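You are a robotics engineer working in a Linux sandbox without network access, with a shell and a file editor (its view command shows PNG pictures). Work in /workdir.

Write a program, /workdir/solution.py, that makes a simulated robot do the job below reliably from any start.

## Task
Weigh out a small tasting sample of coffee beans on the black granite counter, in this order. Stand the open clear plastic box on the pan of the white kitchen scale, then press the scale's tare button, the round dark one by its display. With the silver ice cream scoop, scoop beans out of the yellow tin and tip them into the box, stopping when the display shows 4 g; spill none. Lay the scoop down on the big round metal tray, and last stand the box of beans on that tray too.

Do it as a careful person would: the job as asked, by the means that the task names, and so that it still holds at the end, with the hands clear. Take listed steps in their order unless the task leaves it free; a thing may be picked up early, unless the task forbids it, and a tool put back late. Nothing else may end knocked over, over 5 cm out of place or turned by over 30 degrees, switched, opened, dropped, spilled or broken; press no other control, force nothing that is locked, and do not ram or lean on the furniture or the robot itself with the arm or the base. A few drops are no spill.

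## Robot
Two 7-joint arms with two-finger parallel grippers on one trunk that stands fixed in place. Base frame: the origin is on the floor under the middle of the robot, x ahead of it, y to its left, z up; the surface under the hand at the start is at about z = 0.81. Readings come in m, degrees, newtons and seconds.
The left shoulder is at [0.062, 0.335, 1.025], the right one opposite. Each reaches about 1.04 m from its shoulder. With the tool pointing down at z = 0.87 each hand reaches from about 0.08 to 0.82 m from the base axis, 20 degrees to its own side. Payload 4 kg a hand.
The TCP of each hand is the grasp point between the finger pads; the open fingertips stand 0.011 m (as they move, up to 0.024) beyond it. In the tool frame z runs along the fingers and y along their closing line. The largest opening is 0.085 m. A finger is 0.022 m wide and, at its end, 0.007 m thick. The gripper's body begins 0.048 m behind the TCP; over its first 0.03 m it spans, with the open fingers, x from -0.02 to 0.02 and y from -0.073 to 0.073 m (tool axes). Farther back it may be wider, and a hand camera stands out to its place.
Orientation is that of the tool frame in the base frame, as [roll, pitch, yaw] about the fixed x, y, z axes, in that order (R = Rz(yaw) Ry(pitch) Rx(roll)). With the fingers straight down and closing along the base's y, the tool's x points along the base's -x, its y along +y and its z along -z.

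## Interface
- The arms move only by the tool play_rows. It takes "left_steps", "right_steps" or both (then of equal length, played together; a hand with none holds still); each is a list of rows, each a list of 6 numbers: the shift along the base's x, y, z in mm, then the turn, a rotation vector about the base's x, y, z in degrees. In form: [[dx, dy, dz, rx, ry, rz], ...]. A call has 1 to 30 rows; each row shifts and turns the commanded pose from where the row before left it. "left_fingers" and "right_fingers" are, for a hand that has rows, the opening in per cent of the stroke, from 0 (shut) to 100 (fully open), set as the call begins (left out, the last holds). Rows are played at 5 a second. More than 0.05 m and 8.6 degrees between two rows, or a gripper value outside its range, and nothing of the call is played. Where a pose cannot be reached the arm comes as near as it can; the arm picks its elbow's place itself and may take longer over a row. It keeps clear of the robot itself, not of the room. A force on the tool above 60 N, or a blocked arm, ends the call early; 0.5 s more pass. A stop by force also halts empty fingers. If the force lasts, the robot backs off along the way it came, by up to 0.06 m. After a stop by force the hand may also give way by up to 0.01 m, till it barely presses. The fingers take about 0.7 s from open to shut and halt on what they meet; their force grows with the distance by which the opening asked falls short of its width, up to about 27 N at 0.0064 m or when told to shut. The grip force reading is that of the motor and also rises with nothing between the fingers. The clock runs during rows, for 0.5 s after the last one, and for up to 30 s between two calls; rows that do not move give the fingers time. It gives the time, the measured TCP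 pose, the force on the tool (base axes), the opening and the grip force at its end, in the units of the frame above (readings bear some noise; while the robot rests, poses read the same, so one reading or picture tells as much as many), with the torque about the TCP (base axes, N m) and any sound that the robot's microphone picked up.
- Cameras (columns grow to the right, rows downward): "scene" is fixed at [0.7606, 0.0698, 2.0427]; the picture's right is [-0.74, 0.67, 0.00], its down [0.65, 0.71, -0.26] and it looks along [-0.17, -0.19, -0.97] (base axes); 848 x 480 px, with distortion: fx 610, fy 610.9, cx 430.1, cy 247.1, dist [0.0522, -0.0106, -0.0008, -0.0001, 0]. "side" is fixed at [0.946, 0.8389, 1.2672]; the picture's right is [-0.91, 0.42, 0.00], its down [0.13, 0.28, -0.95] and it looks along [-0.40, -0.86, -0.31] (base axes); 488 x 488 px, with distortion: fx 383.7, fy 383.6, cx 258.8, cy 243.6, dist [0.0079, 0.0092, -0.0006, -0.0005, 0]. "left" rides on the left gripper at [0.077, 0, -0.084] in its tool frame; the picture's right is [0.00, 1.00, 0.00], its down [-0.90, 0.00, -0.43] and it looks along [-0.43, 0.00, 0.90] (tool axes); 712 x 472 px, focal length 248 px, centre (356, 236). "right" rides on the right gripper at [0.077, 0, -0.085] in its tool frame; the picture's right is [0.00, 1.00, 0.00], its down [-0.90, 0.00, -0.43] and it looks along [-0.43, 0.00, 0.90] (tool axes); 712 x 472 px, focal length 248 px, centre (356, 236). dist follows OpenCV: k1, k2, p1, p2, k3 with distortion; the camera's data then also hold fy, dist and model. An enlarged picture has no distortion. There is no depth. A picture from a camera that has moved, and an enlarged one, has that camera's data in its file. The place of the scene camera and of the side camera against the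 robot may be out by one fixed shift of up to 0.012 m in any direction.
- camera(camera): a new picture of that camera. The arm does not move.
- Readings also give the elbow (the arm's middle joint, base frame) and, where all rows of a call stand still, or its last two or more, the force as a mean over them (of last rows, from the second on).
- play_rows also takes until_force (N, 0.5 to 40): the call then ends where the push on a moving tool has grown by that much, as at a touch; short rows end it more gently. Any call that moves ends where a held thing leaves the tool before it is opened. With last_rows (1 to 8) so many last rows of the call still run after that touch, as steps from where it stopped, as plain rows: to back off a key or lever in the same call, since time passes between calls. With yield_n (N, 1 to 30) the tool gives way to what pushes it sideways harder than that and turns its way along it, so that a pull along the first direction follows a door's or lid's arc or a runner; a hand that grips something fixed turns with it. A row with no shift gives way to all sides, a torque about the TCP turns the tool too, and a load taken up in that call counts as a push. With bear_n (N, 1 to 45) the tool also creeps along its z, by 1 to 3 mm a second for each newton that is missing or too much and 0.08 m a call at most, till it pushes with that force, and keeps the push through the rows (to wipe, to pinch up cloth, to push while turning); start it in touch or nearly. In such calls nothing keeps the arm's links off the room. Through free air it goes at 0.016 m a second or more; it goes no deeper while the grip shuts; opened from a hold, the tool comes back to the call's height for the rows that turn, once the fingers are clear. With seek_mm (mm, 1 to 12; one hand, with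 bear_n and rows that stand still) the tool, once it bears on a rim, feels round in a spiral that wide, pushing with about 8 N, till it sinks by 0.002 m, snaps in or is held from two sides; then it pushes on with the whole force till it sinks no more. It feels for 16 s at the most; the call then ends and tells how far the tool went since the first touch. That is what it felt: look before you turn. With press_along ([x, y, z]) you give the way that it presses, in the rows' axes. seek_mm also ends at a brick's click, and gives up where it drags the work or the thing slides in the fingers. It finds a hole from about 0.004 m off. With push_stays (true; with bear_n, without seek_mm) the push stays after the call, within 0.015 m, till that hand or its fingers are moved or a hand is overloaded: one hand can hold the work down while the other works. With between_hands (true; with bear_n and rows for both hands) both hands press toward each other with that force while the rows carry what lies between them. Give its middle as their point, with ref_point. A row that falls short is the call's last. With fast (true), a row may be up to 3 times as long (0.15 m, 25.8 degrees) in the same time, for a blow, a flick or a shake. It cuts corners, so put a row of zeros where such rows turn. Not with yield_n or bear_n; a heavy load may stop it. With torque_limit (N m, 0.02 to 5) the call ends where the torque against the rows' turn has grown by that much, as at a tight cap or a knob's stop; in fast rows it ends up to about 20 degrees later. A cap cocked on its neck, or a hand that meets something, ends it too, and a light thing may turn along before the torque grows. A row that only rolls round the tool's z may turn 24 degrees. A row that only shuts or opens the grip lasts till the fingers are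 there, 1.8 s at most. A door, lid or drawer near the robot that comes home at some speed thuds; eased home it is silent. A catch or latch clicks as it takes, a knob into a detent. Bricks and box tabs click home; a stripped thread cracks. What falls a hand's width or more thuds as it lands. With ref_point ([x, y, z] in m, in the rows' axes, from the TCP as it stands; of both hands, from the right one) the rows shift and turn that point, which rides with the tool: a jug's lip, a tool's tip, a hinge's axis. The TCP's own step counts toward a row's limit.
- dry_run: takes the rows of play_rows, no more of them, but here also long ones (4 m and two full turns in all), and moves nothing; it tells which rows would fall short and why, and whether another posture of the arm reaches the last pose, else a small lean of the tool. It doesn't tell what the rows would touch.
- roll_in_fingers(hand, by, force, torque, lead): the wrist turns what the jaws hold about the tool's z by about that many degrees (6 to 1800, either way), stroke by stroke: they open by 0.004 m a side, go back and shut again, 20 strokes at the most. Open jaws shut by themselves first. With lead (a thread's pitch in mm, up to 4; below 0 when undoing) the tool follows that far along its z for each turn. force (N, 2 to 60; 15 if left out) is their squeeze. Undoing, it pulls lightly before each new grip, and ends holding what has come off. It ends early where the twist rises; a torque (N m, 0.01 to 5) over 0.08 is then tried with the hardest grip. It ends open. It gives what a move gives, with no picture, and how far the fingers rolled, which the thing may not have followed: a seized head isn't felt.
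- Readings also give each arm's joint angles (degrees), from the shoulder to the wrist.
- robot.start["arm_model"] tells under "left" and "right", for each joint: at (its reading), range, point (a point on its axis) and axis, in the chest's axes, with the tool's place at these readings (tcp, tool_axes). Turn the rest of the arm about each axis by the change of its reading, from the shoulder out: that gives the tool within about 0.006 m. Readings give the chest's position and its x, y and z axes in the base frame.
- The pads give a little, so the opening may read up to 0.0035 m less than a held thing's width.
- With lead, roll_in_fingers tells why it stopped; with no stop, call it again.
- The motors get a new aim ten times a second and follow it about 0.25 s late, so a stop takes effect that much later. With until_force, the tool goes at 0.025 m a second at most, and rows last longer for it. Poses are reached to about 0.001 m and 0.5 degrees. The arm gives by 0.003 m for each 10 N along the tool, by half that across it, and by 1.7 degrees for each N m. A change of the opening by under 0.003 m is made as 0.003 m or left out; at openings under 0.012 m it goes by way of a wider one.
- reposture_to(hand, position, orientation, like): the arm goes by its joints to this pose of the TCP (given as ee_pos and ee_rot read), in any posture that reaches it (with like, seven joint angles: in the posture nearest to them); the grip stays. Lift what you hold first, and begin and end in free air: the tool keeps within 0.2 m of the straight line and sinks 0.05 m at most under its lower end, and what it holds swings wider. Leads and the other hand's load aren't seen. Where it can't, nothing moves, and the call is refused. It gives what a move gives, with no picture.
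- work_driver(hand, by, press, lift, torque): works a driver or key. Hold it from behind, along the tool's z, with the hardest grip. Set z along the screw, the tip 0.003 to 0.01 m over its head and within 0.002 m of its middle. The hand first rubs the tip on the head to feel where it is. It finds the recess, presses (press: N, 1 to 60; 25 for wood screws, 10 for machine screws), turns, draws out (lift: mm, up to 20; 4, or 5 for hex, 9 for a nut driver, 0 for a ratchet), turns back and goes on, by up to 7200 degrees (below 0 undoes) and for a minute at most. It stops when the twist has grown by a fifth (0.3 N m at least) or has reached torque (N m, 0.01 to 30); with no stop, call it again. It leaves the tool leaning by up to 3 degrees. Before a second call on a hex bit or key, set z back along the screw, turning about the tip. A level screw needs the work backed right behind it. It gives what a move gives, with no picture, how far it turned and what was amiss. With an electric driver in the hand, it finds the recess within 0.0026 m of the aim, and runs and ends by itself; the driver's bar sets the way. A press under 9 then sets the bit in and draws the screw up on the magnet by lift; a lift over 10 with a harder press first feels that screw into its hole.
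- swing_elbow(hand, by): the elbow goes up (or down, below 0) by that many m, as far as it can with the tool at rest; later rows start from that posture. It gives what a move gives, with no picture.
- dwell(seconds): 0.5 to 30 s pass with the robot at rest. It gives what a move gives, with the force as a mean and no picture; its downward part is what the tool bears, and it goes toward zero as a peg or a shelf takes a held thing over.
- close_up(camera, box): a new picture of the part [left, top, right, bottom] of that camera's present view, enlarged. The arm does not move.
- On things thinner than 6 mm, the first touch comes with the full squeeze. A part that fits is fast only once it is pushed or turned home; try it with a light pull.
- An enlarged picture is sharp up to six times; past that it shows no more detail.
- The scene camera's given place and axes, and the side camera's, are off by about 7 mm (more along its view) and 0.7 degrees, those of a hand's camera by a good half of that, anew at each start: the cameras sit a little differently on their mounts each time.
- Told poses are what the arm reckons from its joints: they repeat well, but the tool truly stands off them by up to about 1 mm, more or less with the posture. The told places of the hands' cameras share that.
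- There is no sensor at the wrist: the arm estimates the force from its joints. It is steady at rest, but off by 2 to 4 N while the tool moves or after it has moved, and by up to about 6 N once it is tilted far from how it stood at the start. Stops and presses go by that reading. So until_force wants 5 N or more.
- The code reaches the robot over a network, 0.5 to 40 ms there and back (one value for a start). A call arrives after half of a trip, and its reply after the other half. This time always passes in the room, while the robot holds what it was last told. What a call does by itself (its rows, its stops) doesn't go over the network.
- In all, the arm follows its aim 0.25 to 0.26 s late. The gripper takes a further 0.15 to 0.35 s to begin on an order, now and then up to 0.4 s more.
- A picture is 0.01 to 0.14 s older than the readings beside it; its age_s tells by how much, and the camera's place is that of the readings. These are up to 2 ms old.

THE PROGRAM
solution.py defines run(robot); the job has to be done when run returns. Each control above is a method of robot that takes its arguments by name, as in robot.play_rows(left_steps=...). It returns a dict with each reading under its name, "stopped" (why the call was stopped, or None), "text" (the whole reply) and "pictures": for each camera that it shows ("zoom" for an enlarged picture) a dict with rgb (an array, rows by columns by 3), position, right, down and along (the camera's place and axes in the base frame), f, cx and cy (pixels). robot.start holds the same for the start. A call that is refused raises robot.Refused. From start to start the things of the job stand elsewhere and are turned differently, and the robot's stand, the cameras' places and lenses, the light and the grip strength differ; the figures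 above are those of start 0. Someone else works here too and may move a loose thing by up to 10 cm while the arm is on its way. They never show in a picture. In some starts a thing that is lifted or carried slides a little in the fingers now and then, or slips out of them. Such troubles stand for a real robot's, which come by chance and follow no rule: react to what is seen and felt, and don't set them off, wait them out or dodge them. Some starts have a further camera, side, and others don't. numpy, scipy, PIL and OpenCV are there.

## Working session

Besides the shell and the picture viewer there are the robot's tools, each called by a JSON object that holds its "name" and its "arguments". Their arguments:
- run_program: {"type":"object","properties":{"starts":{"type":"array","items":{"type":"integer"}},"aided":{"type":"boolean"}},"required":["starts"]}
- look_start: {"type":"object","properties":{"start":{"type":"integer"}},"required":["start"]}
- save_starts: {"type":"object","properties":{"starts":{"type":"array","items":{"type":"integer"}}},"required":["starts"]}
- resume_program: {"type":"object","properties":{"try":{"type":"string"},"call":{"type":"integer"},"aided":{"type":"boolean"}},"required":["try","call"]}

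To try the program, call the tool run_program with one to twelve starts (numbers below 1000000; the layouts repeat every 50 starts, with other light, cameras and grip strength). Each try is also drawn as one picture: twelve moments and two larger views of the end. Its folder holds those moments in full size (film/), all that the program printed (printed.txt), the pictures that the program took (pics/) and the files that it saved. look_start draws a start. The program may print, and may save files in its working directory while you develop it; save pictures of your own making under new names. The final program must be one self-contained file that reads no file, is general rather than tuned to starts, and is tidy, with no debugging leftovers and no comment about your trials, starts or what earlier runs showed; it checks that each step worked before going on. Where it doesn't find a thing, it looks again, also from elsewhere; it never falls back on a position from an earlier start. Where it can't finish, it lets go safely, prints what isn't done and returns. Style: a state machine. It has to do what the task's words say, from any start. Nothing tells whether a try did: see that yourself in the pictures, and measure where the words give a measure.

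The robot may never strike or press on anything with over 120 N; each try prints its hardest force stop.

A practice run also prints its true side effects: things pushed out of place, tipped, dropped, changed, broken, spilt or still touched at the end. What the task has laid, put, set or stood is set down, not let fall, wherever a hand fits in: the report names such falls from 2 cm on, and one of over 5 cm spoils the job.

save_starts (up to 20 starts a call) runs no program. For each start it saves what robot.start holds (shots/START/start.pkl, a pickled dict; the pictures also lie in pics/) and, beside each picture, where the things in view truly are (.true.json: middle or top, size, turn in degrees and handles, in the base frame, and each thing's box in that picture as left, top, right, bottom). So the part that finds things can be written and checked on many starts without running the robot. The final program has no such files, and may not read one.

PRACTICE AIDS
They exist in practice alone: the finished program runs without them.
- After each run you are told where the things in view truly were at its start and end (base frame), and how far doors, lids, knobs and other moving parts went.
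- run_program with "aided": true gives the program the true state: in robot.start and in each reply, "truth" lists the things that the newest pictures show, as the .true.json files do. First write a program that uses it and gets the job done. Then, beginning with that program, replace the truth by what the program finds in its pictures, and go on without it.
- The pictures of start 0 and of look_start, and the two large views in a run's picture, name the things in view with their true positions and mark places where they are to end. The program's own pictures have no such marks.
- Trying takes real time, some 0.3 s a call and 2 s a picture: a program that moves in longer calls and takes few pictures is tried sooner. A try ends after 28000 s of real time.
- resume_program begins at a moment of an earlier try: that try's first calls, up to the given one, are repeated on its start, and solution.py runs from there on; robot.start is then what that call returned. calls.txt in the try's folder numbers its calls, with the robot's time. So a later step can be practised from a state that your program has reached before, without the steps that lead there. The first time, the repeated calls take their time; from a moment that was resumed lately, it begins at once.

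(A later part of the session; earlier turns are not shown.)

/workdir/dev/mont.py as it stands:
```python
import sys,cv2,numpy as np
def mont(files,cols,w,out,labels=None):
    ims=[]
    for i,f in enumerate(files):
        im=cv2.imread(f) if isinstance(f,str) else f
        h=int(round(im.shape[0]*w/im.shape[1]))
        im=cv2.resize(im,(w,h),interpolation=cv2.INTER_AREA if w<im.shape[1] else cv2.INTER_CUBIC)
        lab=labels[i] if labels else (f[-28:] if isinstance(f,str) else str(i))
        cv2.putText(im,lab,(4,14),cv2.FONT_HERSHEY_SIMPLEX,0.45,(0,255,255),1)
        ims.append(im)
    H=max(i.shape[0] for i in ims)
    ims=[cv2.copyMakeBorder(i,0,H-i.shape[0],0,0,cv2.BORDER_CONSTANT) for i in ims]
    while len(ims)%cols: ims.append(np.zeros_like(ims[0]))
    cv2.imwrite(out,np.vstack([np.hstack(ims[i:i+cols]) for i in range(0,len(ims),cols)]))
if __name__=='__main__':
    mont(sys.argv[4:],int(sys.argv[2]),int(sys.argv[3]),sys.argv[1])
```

View /tmp/m1.png

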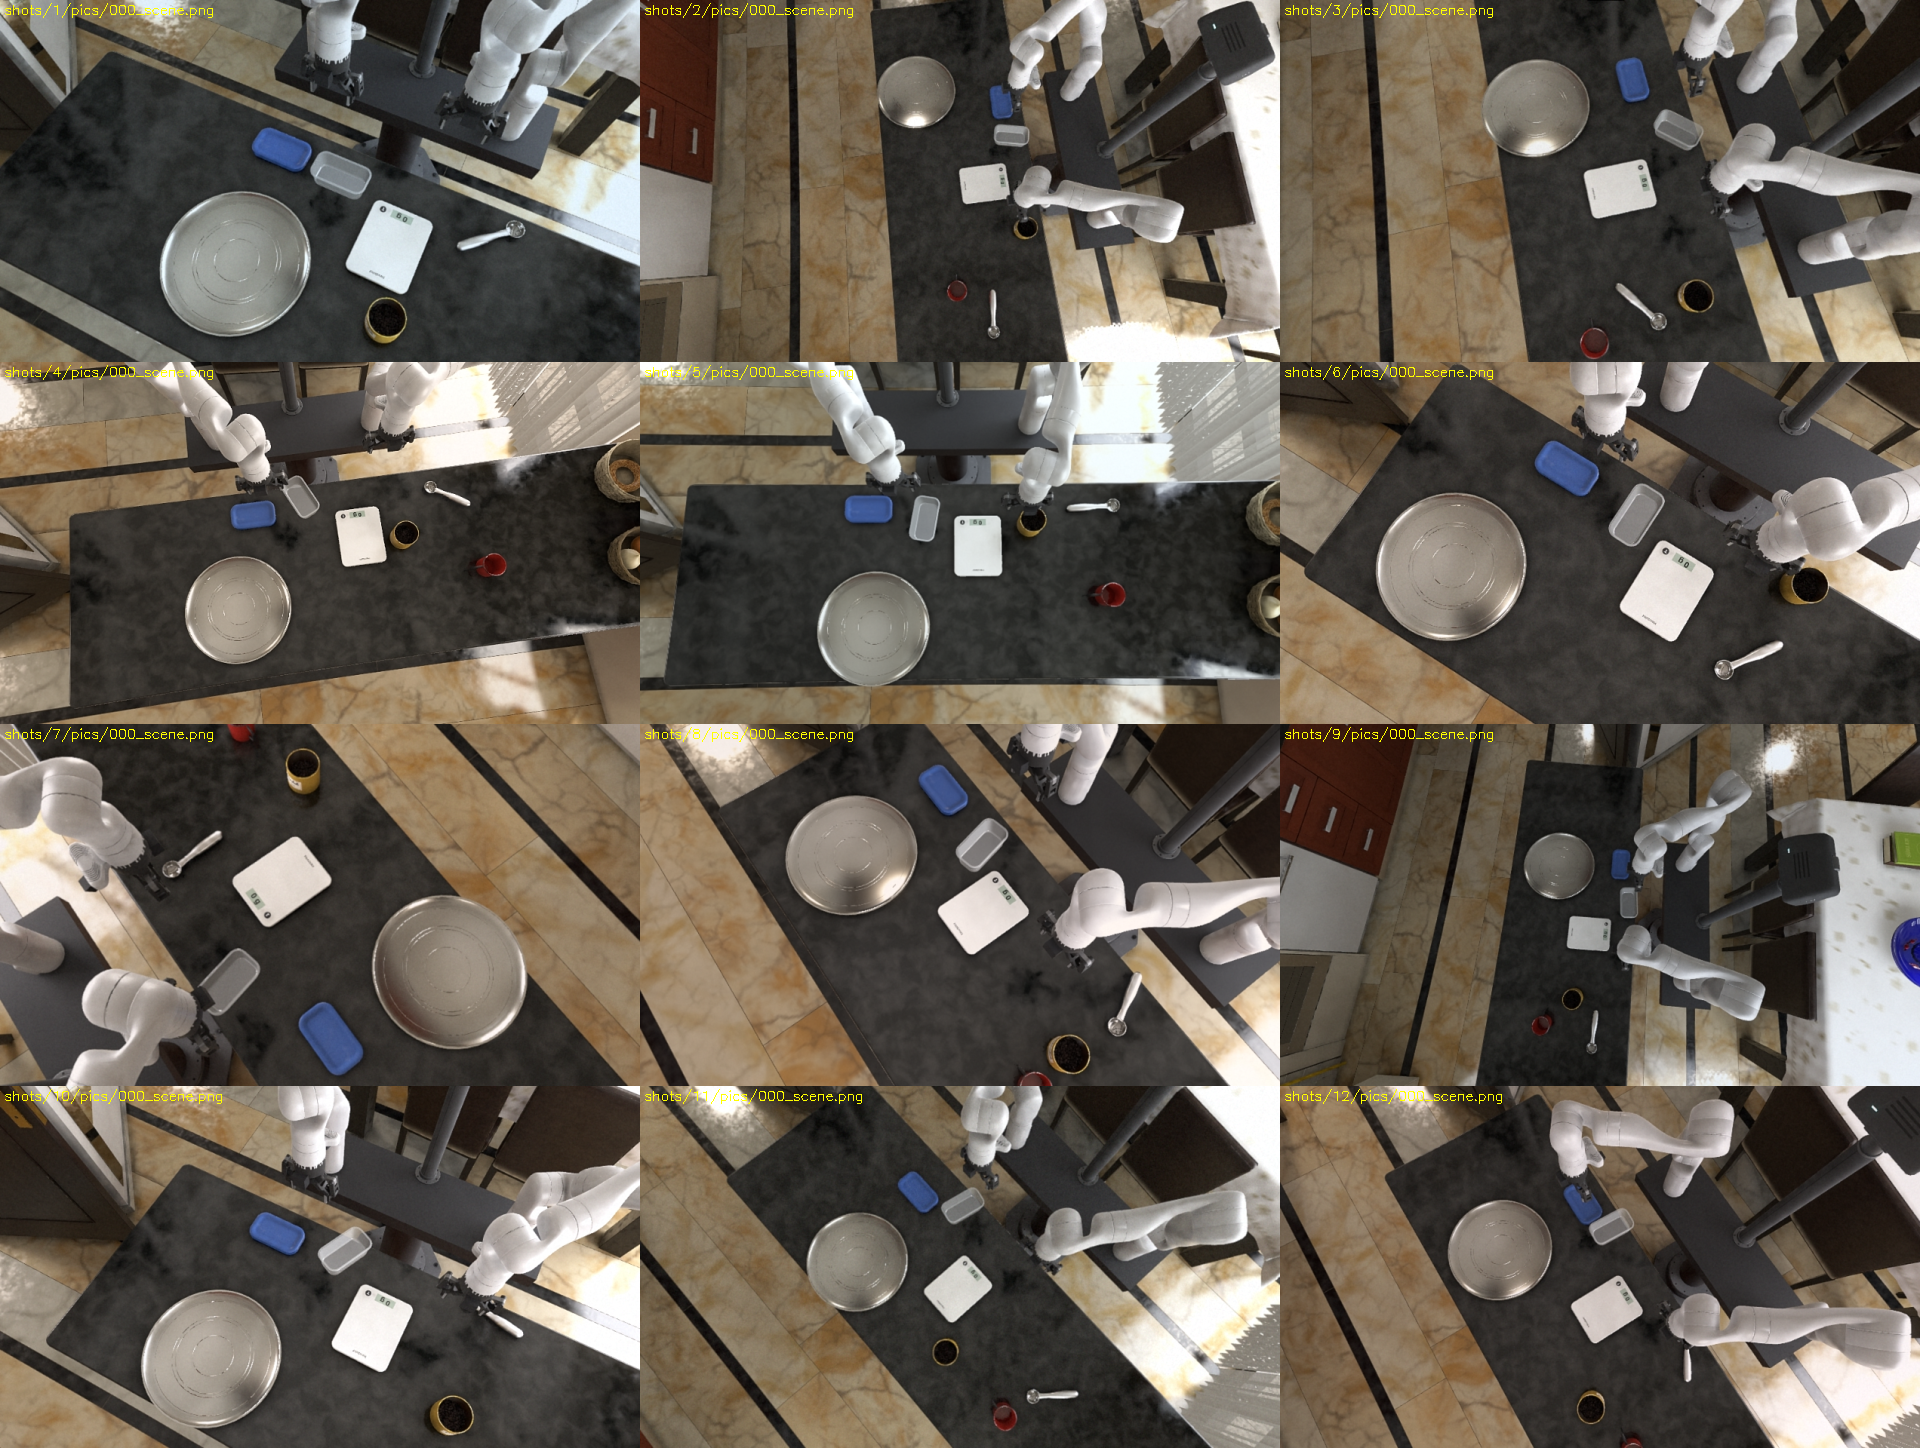

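{"name": "look_start", "arguments": {"start": 19}}

```text
t: 0.0
left_ee_pos: [0.4246, 0.1748, 1.0892]
left_ee_rot: [180.0, -0.1, 180.0]
left_force: [0.0, 0.0, 0.0]
left_moment: [0.0, 0.0, 0.0]
left_width: 0.0852
left_gripper_force: 0.1
left_joint angles: [-2.4, 14.3, -33.1, 84.4, 7.8, 83.6, 149.2]
left_elbow: [0.1599, 0.3409, 1.4331]
right_ee_pos: [0.4338, -0.1524, 1.1048]
right_ee_rot: [-180.0, 0.0, 180.0]
right_force: [0.0, 0.0, 0.0]
right_moment: [0.0, 0.0, 0.0]
right_width: 0.0852
right_gripper_force: 0.1
right_joint angles: [2.0, 16.5, -32.4, 78.9, 8.7, 87.1, 146.3]
right_elbow: [0.1759, -0.3319, 1.4289]
chest position: [-0.0, 0.0, 1.0248]
chest axes: [[1.0, 0.0004, 0.0], [-0.0004, 1.0, 0.0], [0.0, 0.0, 1.0]]
pictures: runs/003_start19/pics/000_scene.png, runs/003_start19/pics/000_right.png, runs/003_start19/pics/000_left.png, runs/003_start19/pics/000_side.png
```

View /tmp/m2.png

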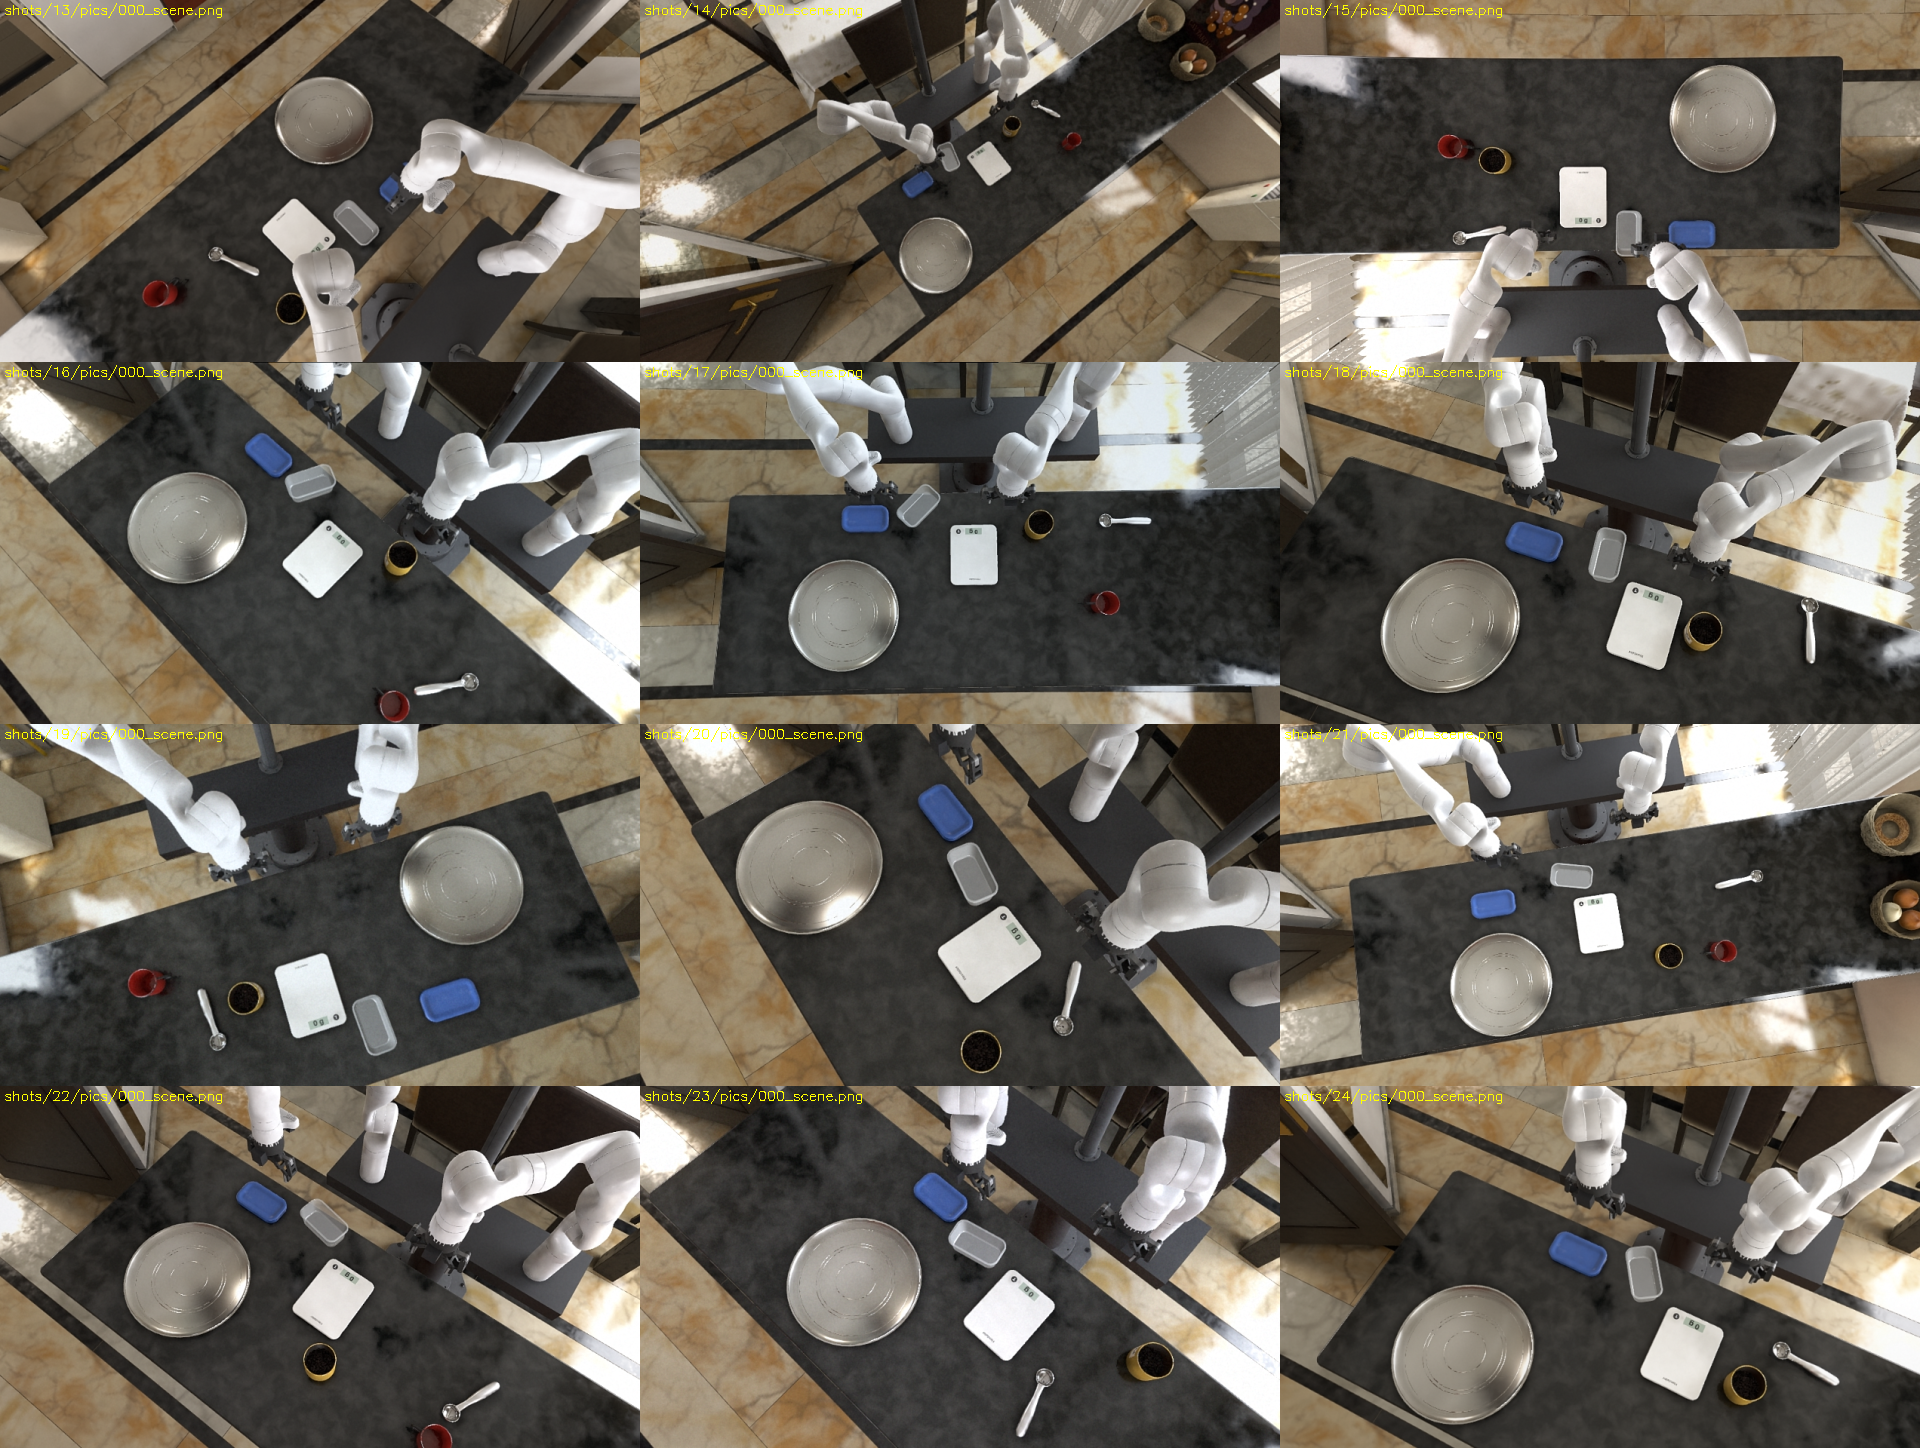

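```bash
cd /workdir; cat > dev/base.py <<'E'
import numpy as np, pickle, os, time
from scipy.spatial.transform import Rotation as Rot
def R_of(rpy): return Rot.from_euler('xyz',rpy,degrees=True).as_matrix()
def unit(v): v=np.array(v,float); return v/np.linalg.norm(v)
def tool(z,xhint):
    z=unit(z); x=np.array(xhint,float); x=unit(x-z*(x@z)); return np.c_[x,np.cross(z,x),z]
def Rv(v): return Rot.from_rotvec(np.radians(v)).as_matrix()
CAM=np.array([0.077,0,-0.0845]); CAMZ=unit([-0.43,0,0.9026])
class B:
    def __init__(s,robot):
        s.r=robot; s.s=dict(robot.start); s.truth={}; s.upd(robot.start)
    def upd(s,r):
        s.s.update(r)
        for t in r.get('truth',[]) or []: s.truth[t['name']]=t
        return r
    def pose(s,h): return np.array(s.s[h+'_ee_pos']),R_of(s.s[h+'_ee_rot'])
    def rows(s,p0,R0,p,R,step=0.04,ang=8):
        w=Rot.from_matrix(R@R0.T).as_rotvec(degrees=True); d=np.array(p)-p0
        n=max(1,int(np.ceil(max(np.linalg.norm(d)/step,np.linalg.norm(w)/ang))))
        return [list(np.r_[d*1000,w]/n)]*n
    def play(s,h,rows,f=None,**k):
        for i in range(0,len(rows),30):
            a={h+'_steps':[[float(x) for x in r] for r in rows[i:i+30]]}
            if f is not None: a[h+'_fingers']=f
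            r=s.upd(s.r.play_rows(**a,**k))
            if r['stopped']: print('stopped',r['stopped']); break
        return r
    def move(s,h,p,R=None,f=None,step=0.04,ang=8,**k):
        p0,R0=s.pose(h)
        if R is None: R=R0
        r=s.play(h,s.rows(p0,R0,p,R,step,ang),f,**k)
        p1,R1=s.pose(h)
        print('move',h,np.round(p,3),'err',np.round((p1-p)*1000,1),round(np.degrees(Rot.from_matrix(R1@R.T).magnitude()),1),'F',r[h+'_force'],'q',r[h+'_joint angles'])
        return r
    def look(s,h,target,view,dist,xhint):
        v=unit(view); Rc=tool(v,xhint); Rt=tool(CAMZ,[1,0,0]); R=Rc@Rt.T
        return s.move(h,np.array(target)-v*dist-R@CAM,R)
    def px(s,pic,P):
        d=np.array(P)-pic['position']; z=d@pic['along']
        return np.array([pic['cx']+pic['f']*(d@pic['right'])/z,pic['cy']+pic['f']*(d@pic['down'])/z]),z
    def zoom(s,cam,P,rad,pic=None):
        if pic is None: pic=s.upd(s.r.camera(camera=cam))['pictures'][cam]
        c,z=s.px(pic,P); r=rad*pic['f']/z
        H,W=pic['rgb'].shape[:2]
        box=[int(max(0,c[0]-r*1.5)),int(max(0,c[1]-r)),int(min(W,c[0]+r*1.5)),int(min(H,c[1]+r))]
        return s.upd(s.r.close_up(camera=cam,box=box))
E
cat > solution.py <<'E'
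import sys,os,time
print(os.getcwd(), os.listdir('.'), os.path.exists('/workdir/dev/base.py'), sys.version)
E
cat dev/base.py >> solution.py
cat >> solution.py <<'E'
def run(robot):
    b=B(robot); T=b.truth
    print([m for m in dir(robot) if not m.startswith('_')])
    sp=np.array(T['ice cream scoop']['centre']); tin=np.array(T['coffee bean tin']['centre'])
    box=np.array(T['food box']['centre']); sc=np.array(T['kitchen scale']['centre'])
    t=time.time()
    r=b.look('left',sp,[0,0,-1],0.25,[-1,0,0]); print(time.time()-t); print(r['text']); print(r.keys(), r['pictures'].keys())
    t=time.time()
    r=b.zoom('left',sp,0.09); print(time.time()-t); print(r['text']); print({k:v for k,v in r['pictures']['zoom'].items() if k!='rgb'}, r['pictures']['zoom']['rgb'].shape)
    b.zoom('side',sp,0.06)
    b.zoom('side',tin,0.07)
    b.zoom('scene',sc,0.13)
    b.look('left',tin+[0,0,0.04],[0,0,-1],0.22,[-1,0,0]); b.zoom('left',tin+[0,0,0.04],0.055)
    b.look('left',tin+[0,0,0.04],[0.4,0,-1],0.22,[-1,0,0]); b.zoom('left',tin+[0,0,0.04],0.055)
    b.look('right',box,[0,0,-1],0.28,[-1,0,0]); b.zoom('right',box,0.09)
    b.look('right',box,[0.4,0,-1],0.28,[-1,0,0]); b.zoom('right',box,0.09)
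    b.look('right',sc,[0,0,-1],0.3,[-1,0,0]); b.zoom('right',sc,0.13)
    b.zoom('right',sc+[-0.086,-0.02,0.01],0.04)
    print(robot.dry_run(right_steps=[[400,0,0,0,0,0],[200,0,0,0,0,0]]))
E
```

```text
(no output)
```

{"name": "run_program", "arguments": {"starts": [0], "aided": true}}

```text
start 0: the program ran to its end; ended at 11 s after 27 calls; force stops 0; side effects: none; picture: runs/004_start0/film.png
truly, at the start (base frame, m): food box middle [0.5, -0.296, 0.84], turned -90.0 degrees; kitchen scale pan top [0.638, -0.096, 0.828], turned -90.0 degrees; kitchen scale tare button middle [0.534, -0.151, 0.829], slid to -0.0 (shut 0.0, open 0.002); ice cream scoop middle [0.484, 0.248, 0.823], turned 31.0 degrees; coffee bean tin middle [0.793, 0.08, 0.852], turned -91.0 degrees; serving tray middle [0.848, -0.439, 0.819], turned 95.0 degrees; lid middle [0.48, -0.496, 0.818], turned -90.0 degrees; kitchen scale middle [0.62, -0.096, 0.819], turned -90.0 degrees
truly, at the end (base frame, m): food box middle [0.5, -0.296, 0.84], turned -90.0 degrees; kitchen scale pan top [0.638, -0.096, 0.828], turned -90.0 degrees; kitchen scale tare button middle [0.534, -0.151, 0.829], slid to -0.0 (shut 0.0, open 0.002); ice cream scoop middle [0.484, 0.248, 0.823], turned 31.0 degrees; coffee bean tin middle [0.793, 0.08, 0.852], turned -91.0 degrees; serving tray middle [0.848, -0.439, 0.819], turned 95.0 degrees; kitchen scale middle [0.62, -0.096, 0.819], turned -90.0 degrees; enamel mug middle [0.8, 0.339, 0.848], turned -90.0 degrees; lid middle [0.48, -0.496, 0.818], turned -90.0 degrees
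truly, parts that move: kitchen scale tare button slides from 0 (shut) to 2 (open) mm: -0 at the start, -0 to -0 on the way, -0 at the end
   , -0.0016, -0.0061]), 'along': array([-0.0062, -0.0019, -1.    ]), 'f': 654.9, 'cx': 353.4, 'cy': 237.3, 'age_s': 0.047} (472, 712, 3)
move left [0.826 0.08  1.003] err [-232.1  126.1  -29.8] 0.1 F [1.0, 0.7, -0.4] q [8.8, 60.4, -7.7, 26.6, 0.7, 118.1, 166.1]
move left [0.783 0.08  1.007] err [-182.1  120.3  -33.7] 20.3 F [-0.1, -0.6, -0.5] q [9.4, 60.7, -7.6, 25.2, 0.9, 117.7, 165.7]
move right [ 0.533 -0.296  1.011] err [-0.2 -0.7  1.3] 0.2 F [0.6, -1.1, 2.4] q [158.6, -57.3, 110.2, 53.1, 39.4, 117.7, 148.6]
move right [ 0.467 -0.296  1.011] err [ 0.6  0.9 -1.7] 0.1 F [1.5, 0.7, 1.5] q [135.4, -40.3, 96.7, 92.9, 37.8, 86.1, 138.2]
move right [ 0.653 -0.096  1.01 ] err [-67.6 -72.3  -0.5] 8.1 F [3.5, 0.3, 0.8] q [175.4, -62.6, 102.3, 39.2, 51.8, 117.5, 141.2]
{'stopped': None, 'text': 'right hand would fall short: row 1, 2 (row 1: joint 1, 6 at its end (1 is at the shoulder); short by 0.397 m and 0.0 degrees; no clear posture reaches the last pose from here)', 'right hand would fall short': 'row 1, 2 (row 1: joint 1, 6 at its end (1 is at the shoulder); short by 0.397 m and 0.0 degrees; no clear posture reaches the last pose from here)', 'truth': [{'name': 'food box', 'centre': [0.5, -0.296, 0.84], 'size': [0.162, 0.09, 0.061], 'yaw': -90.0, 'tilt': 0, 'foot_top_z': [0.81, 0.871]}, {'name': 'kitchen scale pan', 'top': [0.638, -0.096, 0.828], 'size': [0.146, 0.14], 'yaw': -90.0}, {'name': 'kitchen scale tare button', 'centre': [0.534, -0.151, 0.829], 'handles': [[0.534, -0.151, 0.831]], 'moves': 'slides', 'axis': [0.0, 0.0, -1.0], 'now': -0.0, 'shut_open': [0.0, 0.002]}, {'name': 'ice cream scoop', 'centre': [0.484, 0.248, 0.823],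 'size': [0.19, 0.048, 0.026], 'yaw': 31.0, 'tilt': 0, 'foot_top_z': [0.81, 0.836], 'handles': [[0.448, 0.226, 0.823]]}, {'name': 'coffee bean tin', 'centre': [0.793, 0.08, 0.852], 'size': [0.09, 0.09, 0.085], 'yaw': -91.0, 'tilt': 0, 'foot_top_z': [0.81, 0.895]}, {'name': 'serving tray', 'centre': [0.848, -0.439, 0.819], 'size': [0.38, 0.38, 0.018], 'yaw': 95.0, 'tilt': 0, 'foot_top_z': [0.81, 0.828]}, {'name': 'kitchen scale', 'centre': [0.62, -0.096, 0.819], 'size': [0.17, 0.22, 0.018], 'yaw': -90.0, 'tilt': 0, 'foot_top_z': [0.81, 0.828]}, {'name': 'enamel mug', 'centre': [0.8, 0.339, 0.848], 'size': [0.11, 0.08, 0.075], 'yaw': -90.0, 'tilt': 0, 'foot_top_z': [0.81, 0.885]}, {'name': 'lid', 'centre': [0.48, -0.496, 0.818], 'size': [0.17, 0.098, 0.017], 'yaw': -90.0, 'tilt': 0, 'foot_top_z': [0.81, 0.827]}], 'pictures': {}}
```

```bash
cd /workdir; ls runs/004_start0 runs/004_start0/pics; cut -c1-600 runs/004_start0/printed.txt | head -60; cat runs/004_start0/calls.txt | cut -c1-200
```

```text
runs/004_start0:
calls.txt
film
film.png
pics
printed.txt
solution.py

runs/004_start0/pics:
000_left.json
000_left.png
000_right.json
000_right.png
000_scene.json
000_scene.png
000_side.json
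000_side.png
002_left.json
002_left.png
003_zoom.json
003_zoom.png
004_side.json
004_side.png
005_zoom.json
005_zoom.png
006_side.json
006_side.png
007_zoom.json
007_zoom.png
008_scene.json
008_scene.png
009_zoom.json
009_zoom.png
011_left.json
011_left.png
012_zoom.json
012_zoom.png
014_left.json
014_left.png
015_zoom.json
015_zoom.png
017_right.json
017_right.png
018_zoom.json
018_zoom.png
021_right.json
021_right.png
022_zoom.json
022_zoom.png
024_right.json
024_right.png
025_zoom.json
025_zoom.png
026_right.json
026_right.png
027_zoom.json
027_zoom.png
/workdir/runs/004_start0 ['.link', 'solution.py', 'printed.txt', 'pics'] True 3.13.15 (main, Aug  5 2026, 12:25:43) [GCC 15.3.0]
['Refused', 'start']
move left [0.517 0.248 0.964] err [0.8 0.  0.5] 0.4 F [2.0, -3.0, -0.8] q [-1.1, 46.0, -19.6, 60.3, 7.1, 100.4, 164.0]
3.137519121170044
t: 1.8
left_ee_pos: [0.518, 0.248, 0.9641]
left_ee_rot: [-179.7, -25.7, 179.8]
left_force: [2.0, -3.0, -0.8]
left_moment: [0.39, 0.23, -0.11]
left_width: 0.0851
left_gripper_force: 0.1
left_joint angles: [-1.1, 46.0, -19.6, 60.3, 7.1, 100.4, 164.0]
left_elbow: [0.3611, 0.3419, 1.319]
right_ee_pos: [0.4341, -0.3277, 1.1039]
right_ee_rot: [-180.0, 0.2, 179.9]
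right_force: [2.1, 0.6, 1.0]
right_moment: [-0.24, 0.21, 0.07]
right_width: 0.0851
right_gripper_force: 0.1
right_joint angles: [120.6, -32.5, 83.2, 88.5, 32.4, 94.8, 144.4]
right_elbow: [0.1822, -0.514, 1.3829]
left joints allow a turn about the tool's z of: [40.0, -360.0]
chest position: [0.0001, -0.0002, 1.0247]
chest axes: [[1.0, 0.0, -0.0002], [0.0, 1.0, 0.0001], [0.0002, -0.0001, 1.0]]
dict_keys(['stopped', 'text', 't', 'left_ee_pos', 'left_ee_rot', 'left_force', 'left_moment', 'left_width', 'left_gripper_force', 'left_joint angles', 'left_elbow', 'right_ee_pos', 'right_ee_rot', 'right_force', 'right_moment', 'right_width', 'right_gripper_force', 'right_joint angles', 'right_elbow', "left joints allow a turn about the tool's z of", 'chest position', 'chest axes', 'truth', 'pictures']) dict_keys([])
2.484248638153076
2.64 times; it has an f, cx and cy of its own
{'position': array([0.4852, 0.2473, 1.0734]), 'right': array([ 0.0016,  1.    , -0.0019]), 'down': array([ 1.    , -0.0016, -0.0061]), 'along': array([-0.0062, -0.0019, -1.    ]), 'f': 654.9, 'cx': 353.4, 'cy': 237.3, 'age_s': 0.047} (472, 712, 3)
move left [0.826 0.08  1.003] err [-232.1  126.1  -29.8] 0.1 F [1.0, 0.7, -0.4] q [8.8, 60.4, -7.7, 26.6, 0.7, 118.1, 166.1]
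move left [0.783 0.08  1.007] err [-182.1  120.3  -33.7] 20.3 F [-0.1, -0.6, -0.5] q [9.4, 60.7, -7.6, 25.2, 0.9, 117.7, 165.7]
move right [ 0.533 -0.296  1.011] err [-0.2 -0.7  1.3] 0.2 F [0.6, -1.1, 2.4] q [158.6, -57.3, 110.2, 53.1, 39.4, 117.7, 148.6]
move right [ 0.467 -0.296  1.011] err [ 0.6  0.9 -1.7] 0.1 F [1.5, 0.7, 1.5] q [135.4, -40.3, 96.7, 92.9, 37.8, 86.1, 138.2]
move right [ 0.653 -0.096  1.01 ] err [-67.6 -72.3  -0.5] 8.1 F [3.5, 0.3, 0.8] q [175.4, -62.6, 102.3, 39.2, 51.8, 117.5, 141.2]
{'stopped': None, 'text': 'right hand would fall short: row 1, 2 (row 1: joint 1, 6 at its end (1 is at the shoulder); short by 0.397 m and 0.0 degrees; no clear posture reaches the last pose from here)', 'right hand would fall short': 'row 1, 2 (row 1: joint 1, 6 at its end (1 is at the shoulder); short by 0.397 m and 0.0 degrees; no clear posture reaches the last pose from here)', 'truth': [{'name': 'food box', 'centre': [0.5, -0.296, 0.84], 'size': [0.162, 0.09, 0.061], 'yaw': -90.0, 'tilt': 0, 'foot_top_z': [0.81, 0.871]}, {'name': 'kitchen scale pan', 'top': [0.638, -0.096, 0.828], 'size'
1 1.8 s play_rows
2 1.8 s camera
3 1.8 s close_up
4 1.8 s camera
5 1.9 s close_up
6 1.9 s camera
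7 1.9 s close_up
8 1.9 s camera
9 1.9 s close_up
10 3.6 s play_rows
11 3.6 s camera
12 3.6 s close_up
13 4.4 s play_rows
14 4.4 s camera
15 4.4 s close_up
16 6.5 s play_rows
17 6.5 s camera
18 6.5 s close_up
19 8.5 s play_rows
20 8.5 s camera
21 8.5 s close_up
22 10.5 s play_rows
23 10.6 s camera
24 10.6 s close_up
25 10.6 s camera
26 10.6 s close_up
27 10.7 s dry_run
```

```bash
cd /workdir; P=runs/004_start0/pics; python3 dev/mont.py /tmp/m1.png 3 660 $P/003_zoom.png $P/005_zoom.png $P/007_zoom.png $P/009_zoom.png $P/015_zoom.png $P/018_zoom.png $P/022_zoom.png $P/025_zoom.png $P/027_zoom.png
```

```text
(no output)
```

View /tmp/m1.png

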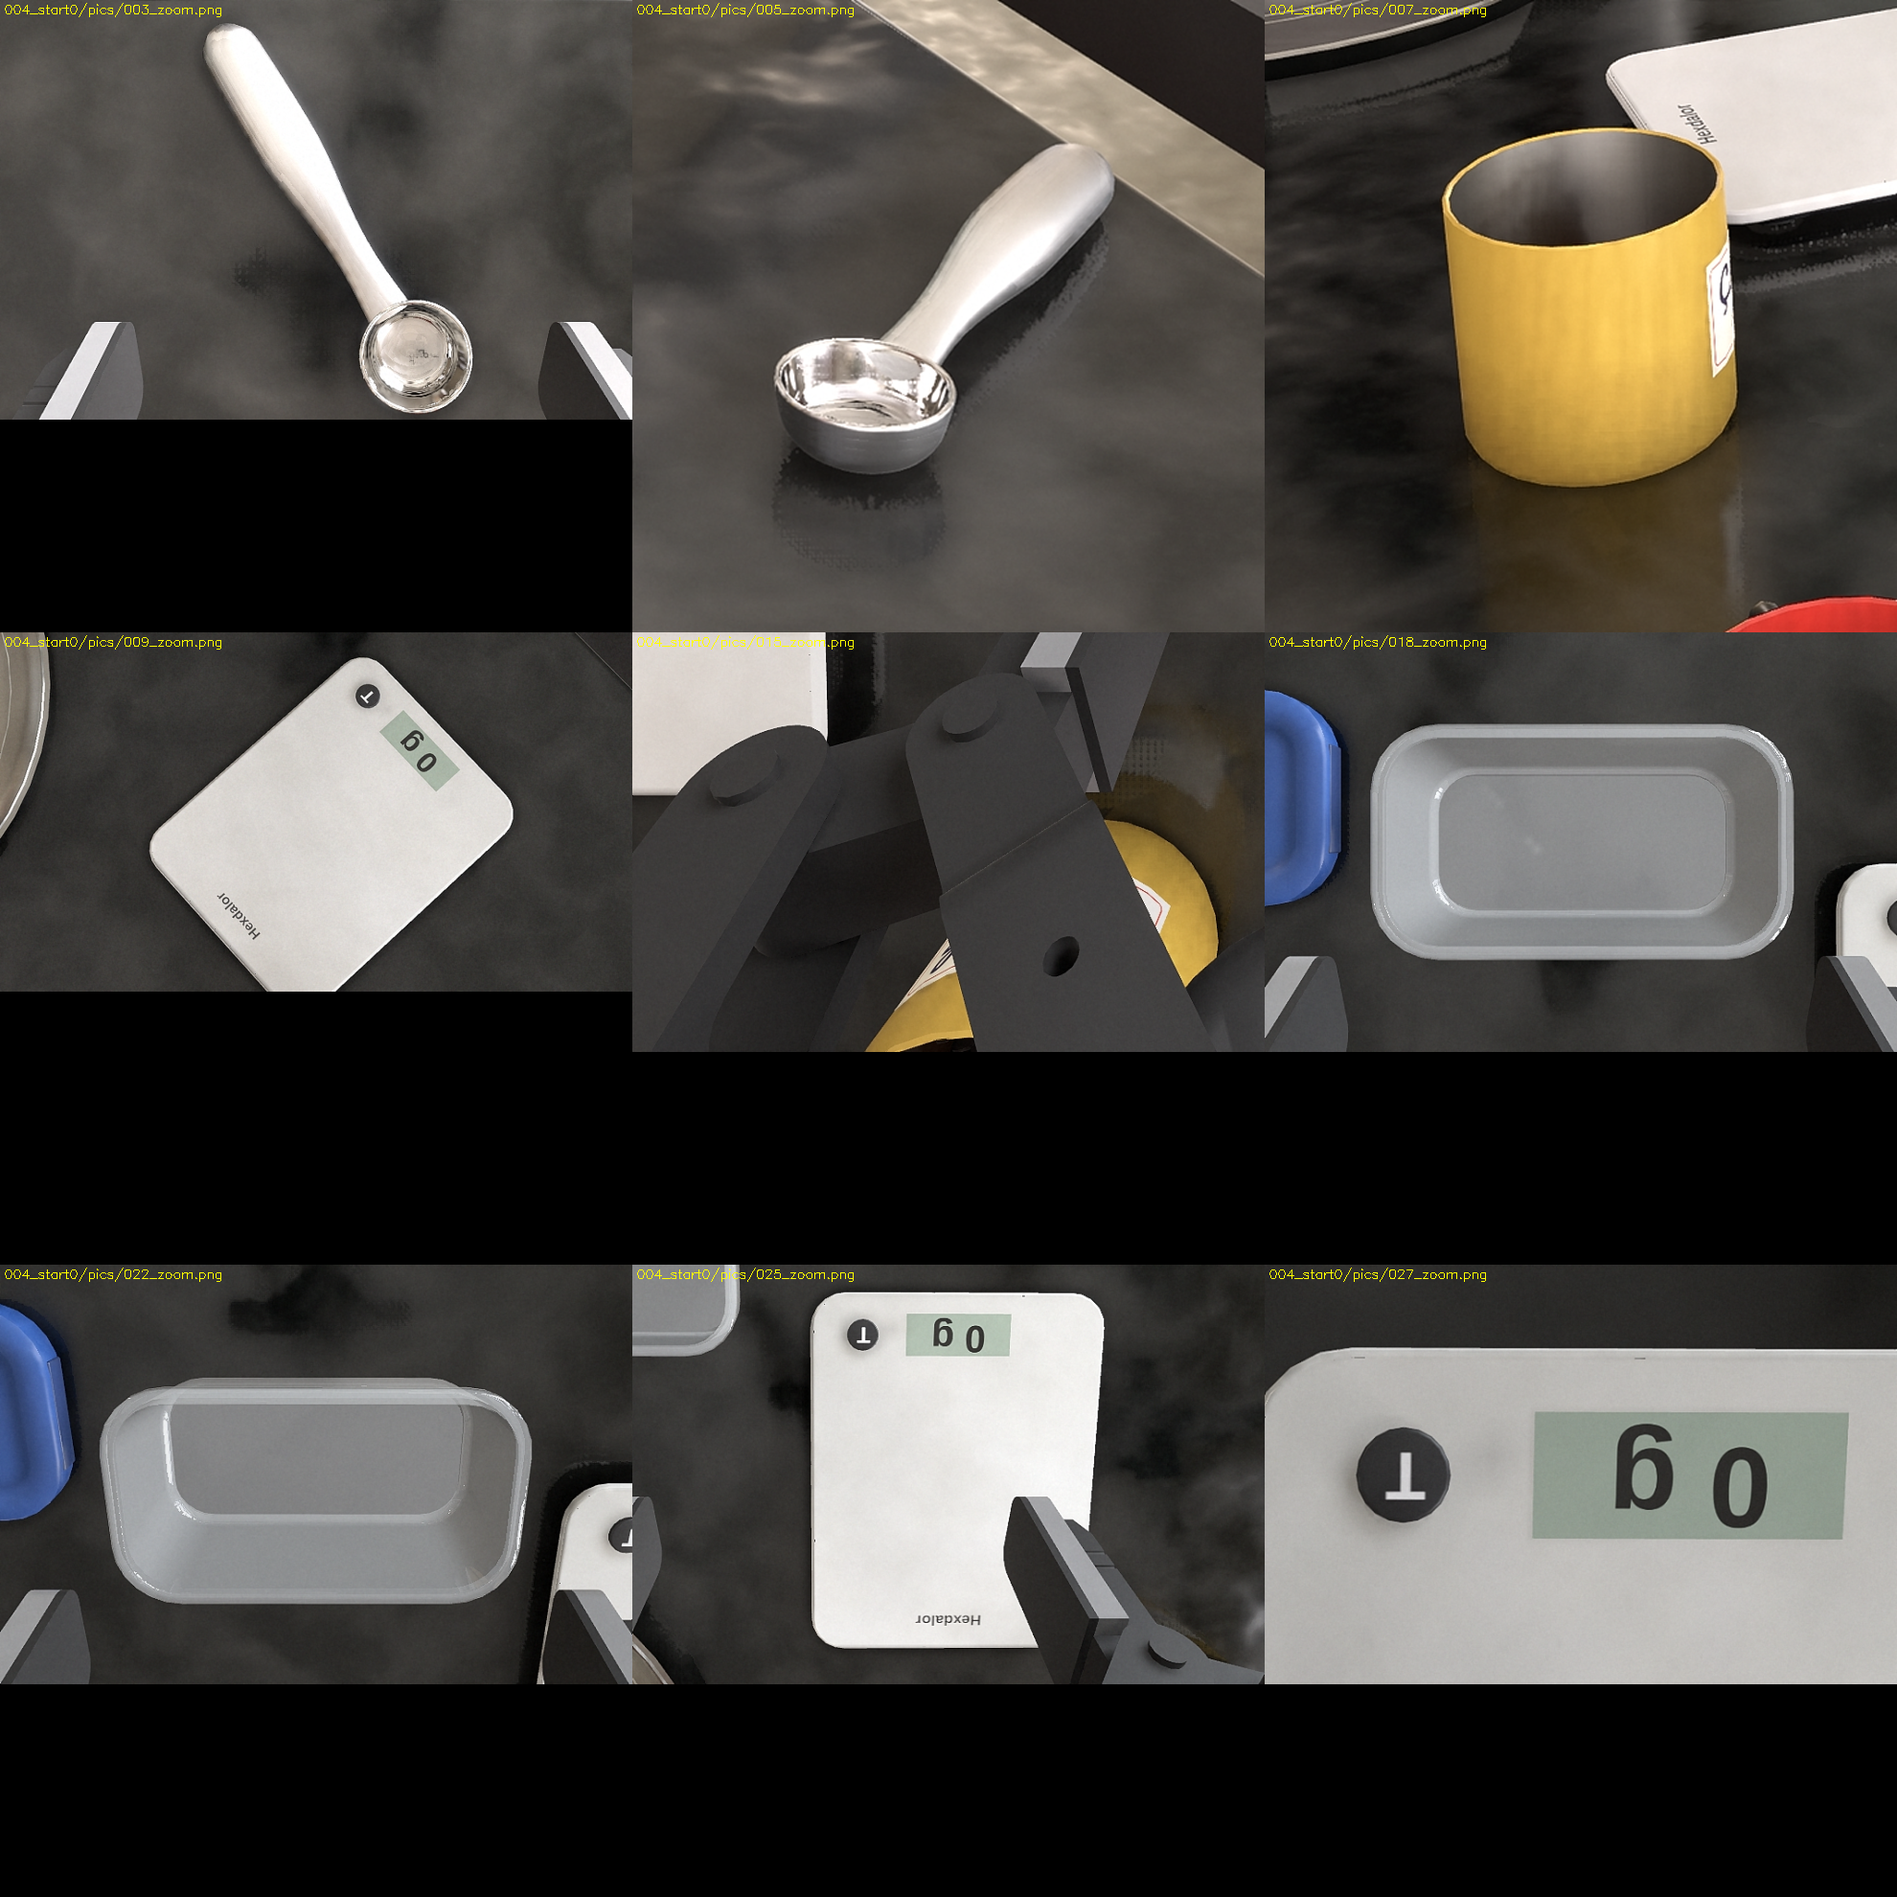

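```bash
cd /workdir; cp dev/base.py solution.py
cat >> solution.py <<'E'
def run(robot):
    b=B(robot); T=b.truth
    sp=np.array(T['ice cream scoop']['centre']); tin=np.array(T['coffee bean tin']['centre'])
    box=np.array(T['food box']['centre']); sc=np.array(T['kitchen scale']['centre'])
    b.look('left',tin+[0,0,0.04],[0,0,-1],0.18,[-1,0,0]); b.zoom('left',tin+[0,0,0.04],0.05)
    b.look('left',tin+[0,0,0.04],[0.35,0,-1],0.18,[-1,0,0]); b.zoom('left',tin+[0,0,0.03],0.055)
    b.look('left',tin+[0,0,0.04],[0.0,0.35,-1],0.18,[-1,0,0]); b.zoom('left',tin+[0,0,0.03],0.055)
    b.move('left',[0.45,0.45,1.05],tool([0,0,-1],[-1,0,0]))
    b.look('left',sp,[0,0,-1],0.25,[-1,0,0]); b.zoom('left',sp,0.07)
    # low view from the robot's side
    R=tool([0.45,0,-1],[-1,0,0])
    b.move('left',sp+[-0.08,0,0.10],R); b.zoom('left',sp,0.07)
    b.move('left',sp+[-0.08,0,0.03],R); b.zoom('left',sp,0.07)
    b.move('left',sp+[-0.08,0,0.2],R)
    b.zoom('side',sp,0.08)
    b.move('right',box+[-0.12,0,0.10],tool([0.45,0,-1],[-1,0,0])); b.zoom('right',box,0.09)
E
```

```text
(no output)
```

{"name": "run_program", "arguments": {"starts": [27], "aided": true}}

```text
start 27: the program ran to its end; ended at 17 s after 25 calls; force stops 0; side effects: none; picture: runs/005_start27/film.png
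truly, at the start (base frame, m): food box middle [0.548, -0.173, 0.84], turned 21.0 degrees; kitchen scale pan top [0.706, 0.0, 0.828], turned -90.0 degrees; kitchen scale tare button middle [0.602, -0.055, 0.829], slid to -0.0 (shut 0.0, open 0.002); ice cream scoop middle [0.464, 0.431, 0.823], turned -85.0 degrees; coffee bean tin middle [0.459, 0.251, 0.852], turned -140.0 degrees; serving tray middle [0.848, -0.33, 0.819], turned -90.0 degrees; lid middle [0.548, -0.4, 0.818], turned -90.0 degrees; kitchen scale middle [0.688, 0.0, 0.819], turned -90.0 degrees
truly, at the end (base frame, m): food box middle [0.548, -0.173, 0.84], turned 21.0 degrees; kitchen scale pan top [0.706, 0.0, 0.828], turned -90.0 degrees; kitchen scale tare button middle [0.602, -0.055, 0.829], slid to -0.0 (shut 0.0, open 0.002); ice cream scoop middle [0.464, 0.431, 0.823], turned -85.0 degrees; coffee bean tin middle [0.459, 0.251, 0.852], turned -140.0 degrees; serving tray middle [0.848, -0.33, 0.819], turned -90.0 degrees; lid middle [0.548, -0.4, 0.818], turned -90.0 degrees; kitchen scale middle [0.688, 0.0, 0.819], turned -90.0 degrees
truly, parts that move: kitchen scale tare button slides from 0 (shut) to 2 (open) mm: -0 at the start, -0 to -0 on the way, -0 at the end
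move left [0.492 0.251 0.963] err [-0.2 -0.1 -0.6] 0.3 F [-0.1, -2.0, -1.3] q [-7.9, 44.7, -32.3, 67.7, 13.0, 97.3, 157.8]
move left [0.467 0.251 0.97 ] err [ 0.4 -0.1  0.4] 0.4 F [1.5, -0.2, -0.8] q [-13.4, 27.3, -35.4, 91.5, 14.3, 72.4, 155.2]
move left [0.492 0.228 0.959] err [ 0.1  0.5 -0. ] 0.4 F [1.6, -0.2, -0.3] q [6.7, 48.0, -26.9, 62.4, 22.3, 105.1, 143.9]
move left [0.45 0.45 1.05] err [ 0.  -0.7  0.9] 0.3 F [3.5, -0.5, -1.3] q [-58.9, 25.0, -62.5, 87.8, 22.3, 80.9, 175.3]
move left [0.497 0.431 0.964] err [0.  1.3 0.3] 0.3 F [2.5, -1.3, -0.2] q [-32.5, 51.0, -51.5, 64.9, 32.1, 104.7, 166.0]
move left [0.384 0.431 0.923] err [ 1.  -1.4  0.2] 0.2 F [3.5, 1.1, 1.6] q [-95.0, 32.2, -93.9, 135.6, 59.6, 34.3, 140.1]
move left [0.384 0.431 0.853] err [-0.4  0.3 -0.3] 0.4 F [3.0, 1.4, 1.5] q [-74.3, 29.3, -62.0, 142.5, 94.2, 17.1, 110.1]
move left [0.384 0.431 1.023] err [-0.5 -0.5  0. ] 0.1 F [2.1, 1.4, 0.8] q [-106.7, 35.9, -117.3, 122.8, 43.7, 55.8, 152.0]
move right [ 0.428 -0.173  0.94 ] err [-0.  -0.2  0.1] 0.5 F [0.2, -0.9, 1.4] q [1.4, 11.5, -36.5, 124.5, 41.4, 33.0, 110.9]
```

```bash
cd /workdir; P=runs/005_start27/pics; ls $P/*zoom.png; python3 dev/mont.py /tmp/m1.png 3 640 $(ls $P/*zoom.png | grep -v 022)
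```

```text
runs/005_start27/pics/003_zoom.png
runs/005_start27/pics/006_zoom.png
runs/005_start27/pics/009_zoom.png
runs/005_start27/pics/014_zoom.png
runs/005_start27/pics/017_zoom.png
runs/005_start27/pics/021_zoom.png
runs/005_start27/pics/024_zoom.png
runs/005_start27/pics/027_zoom.png
```

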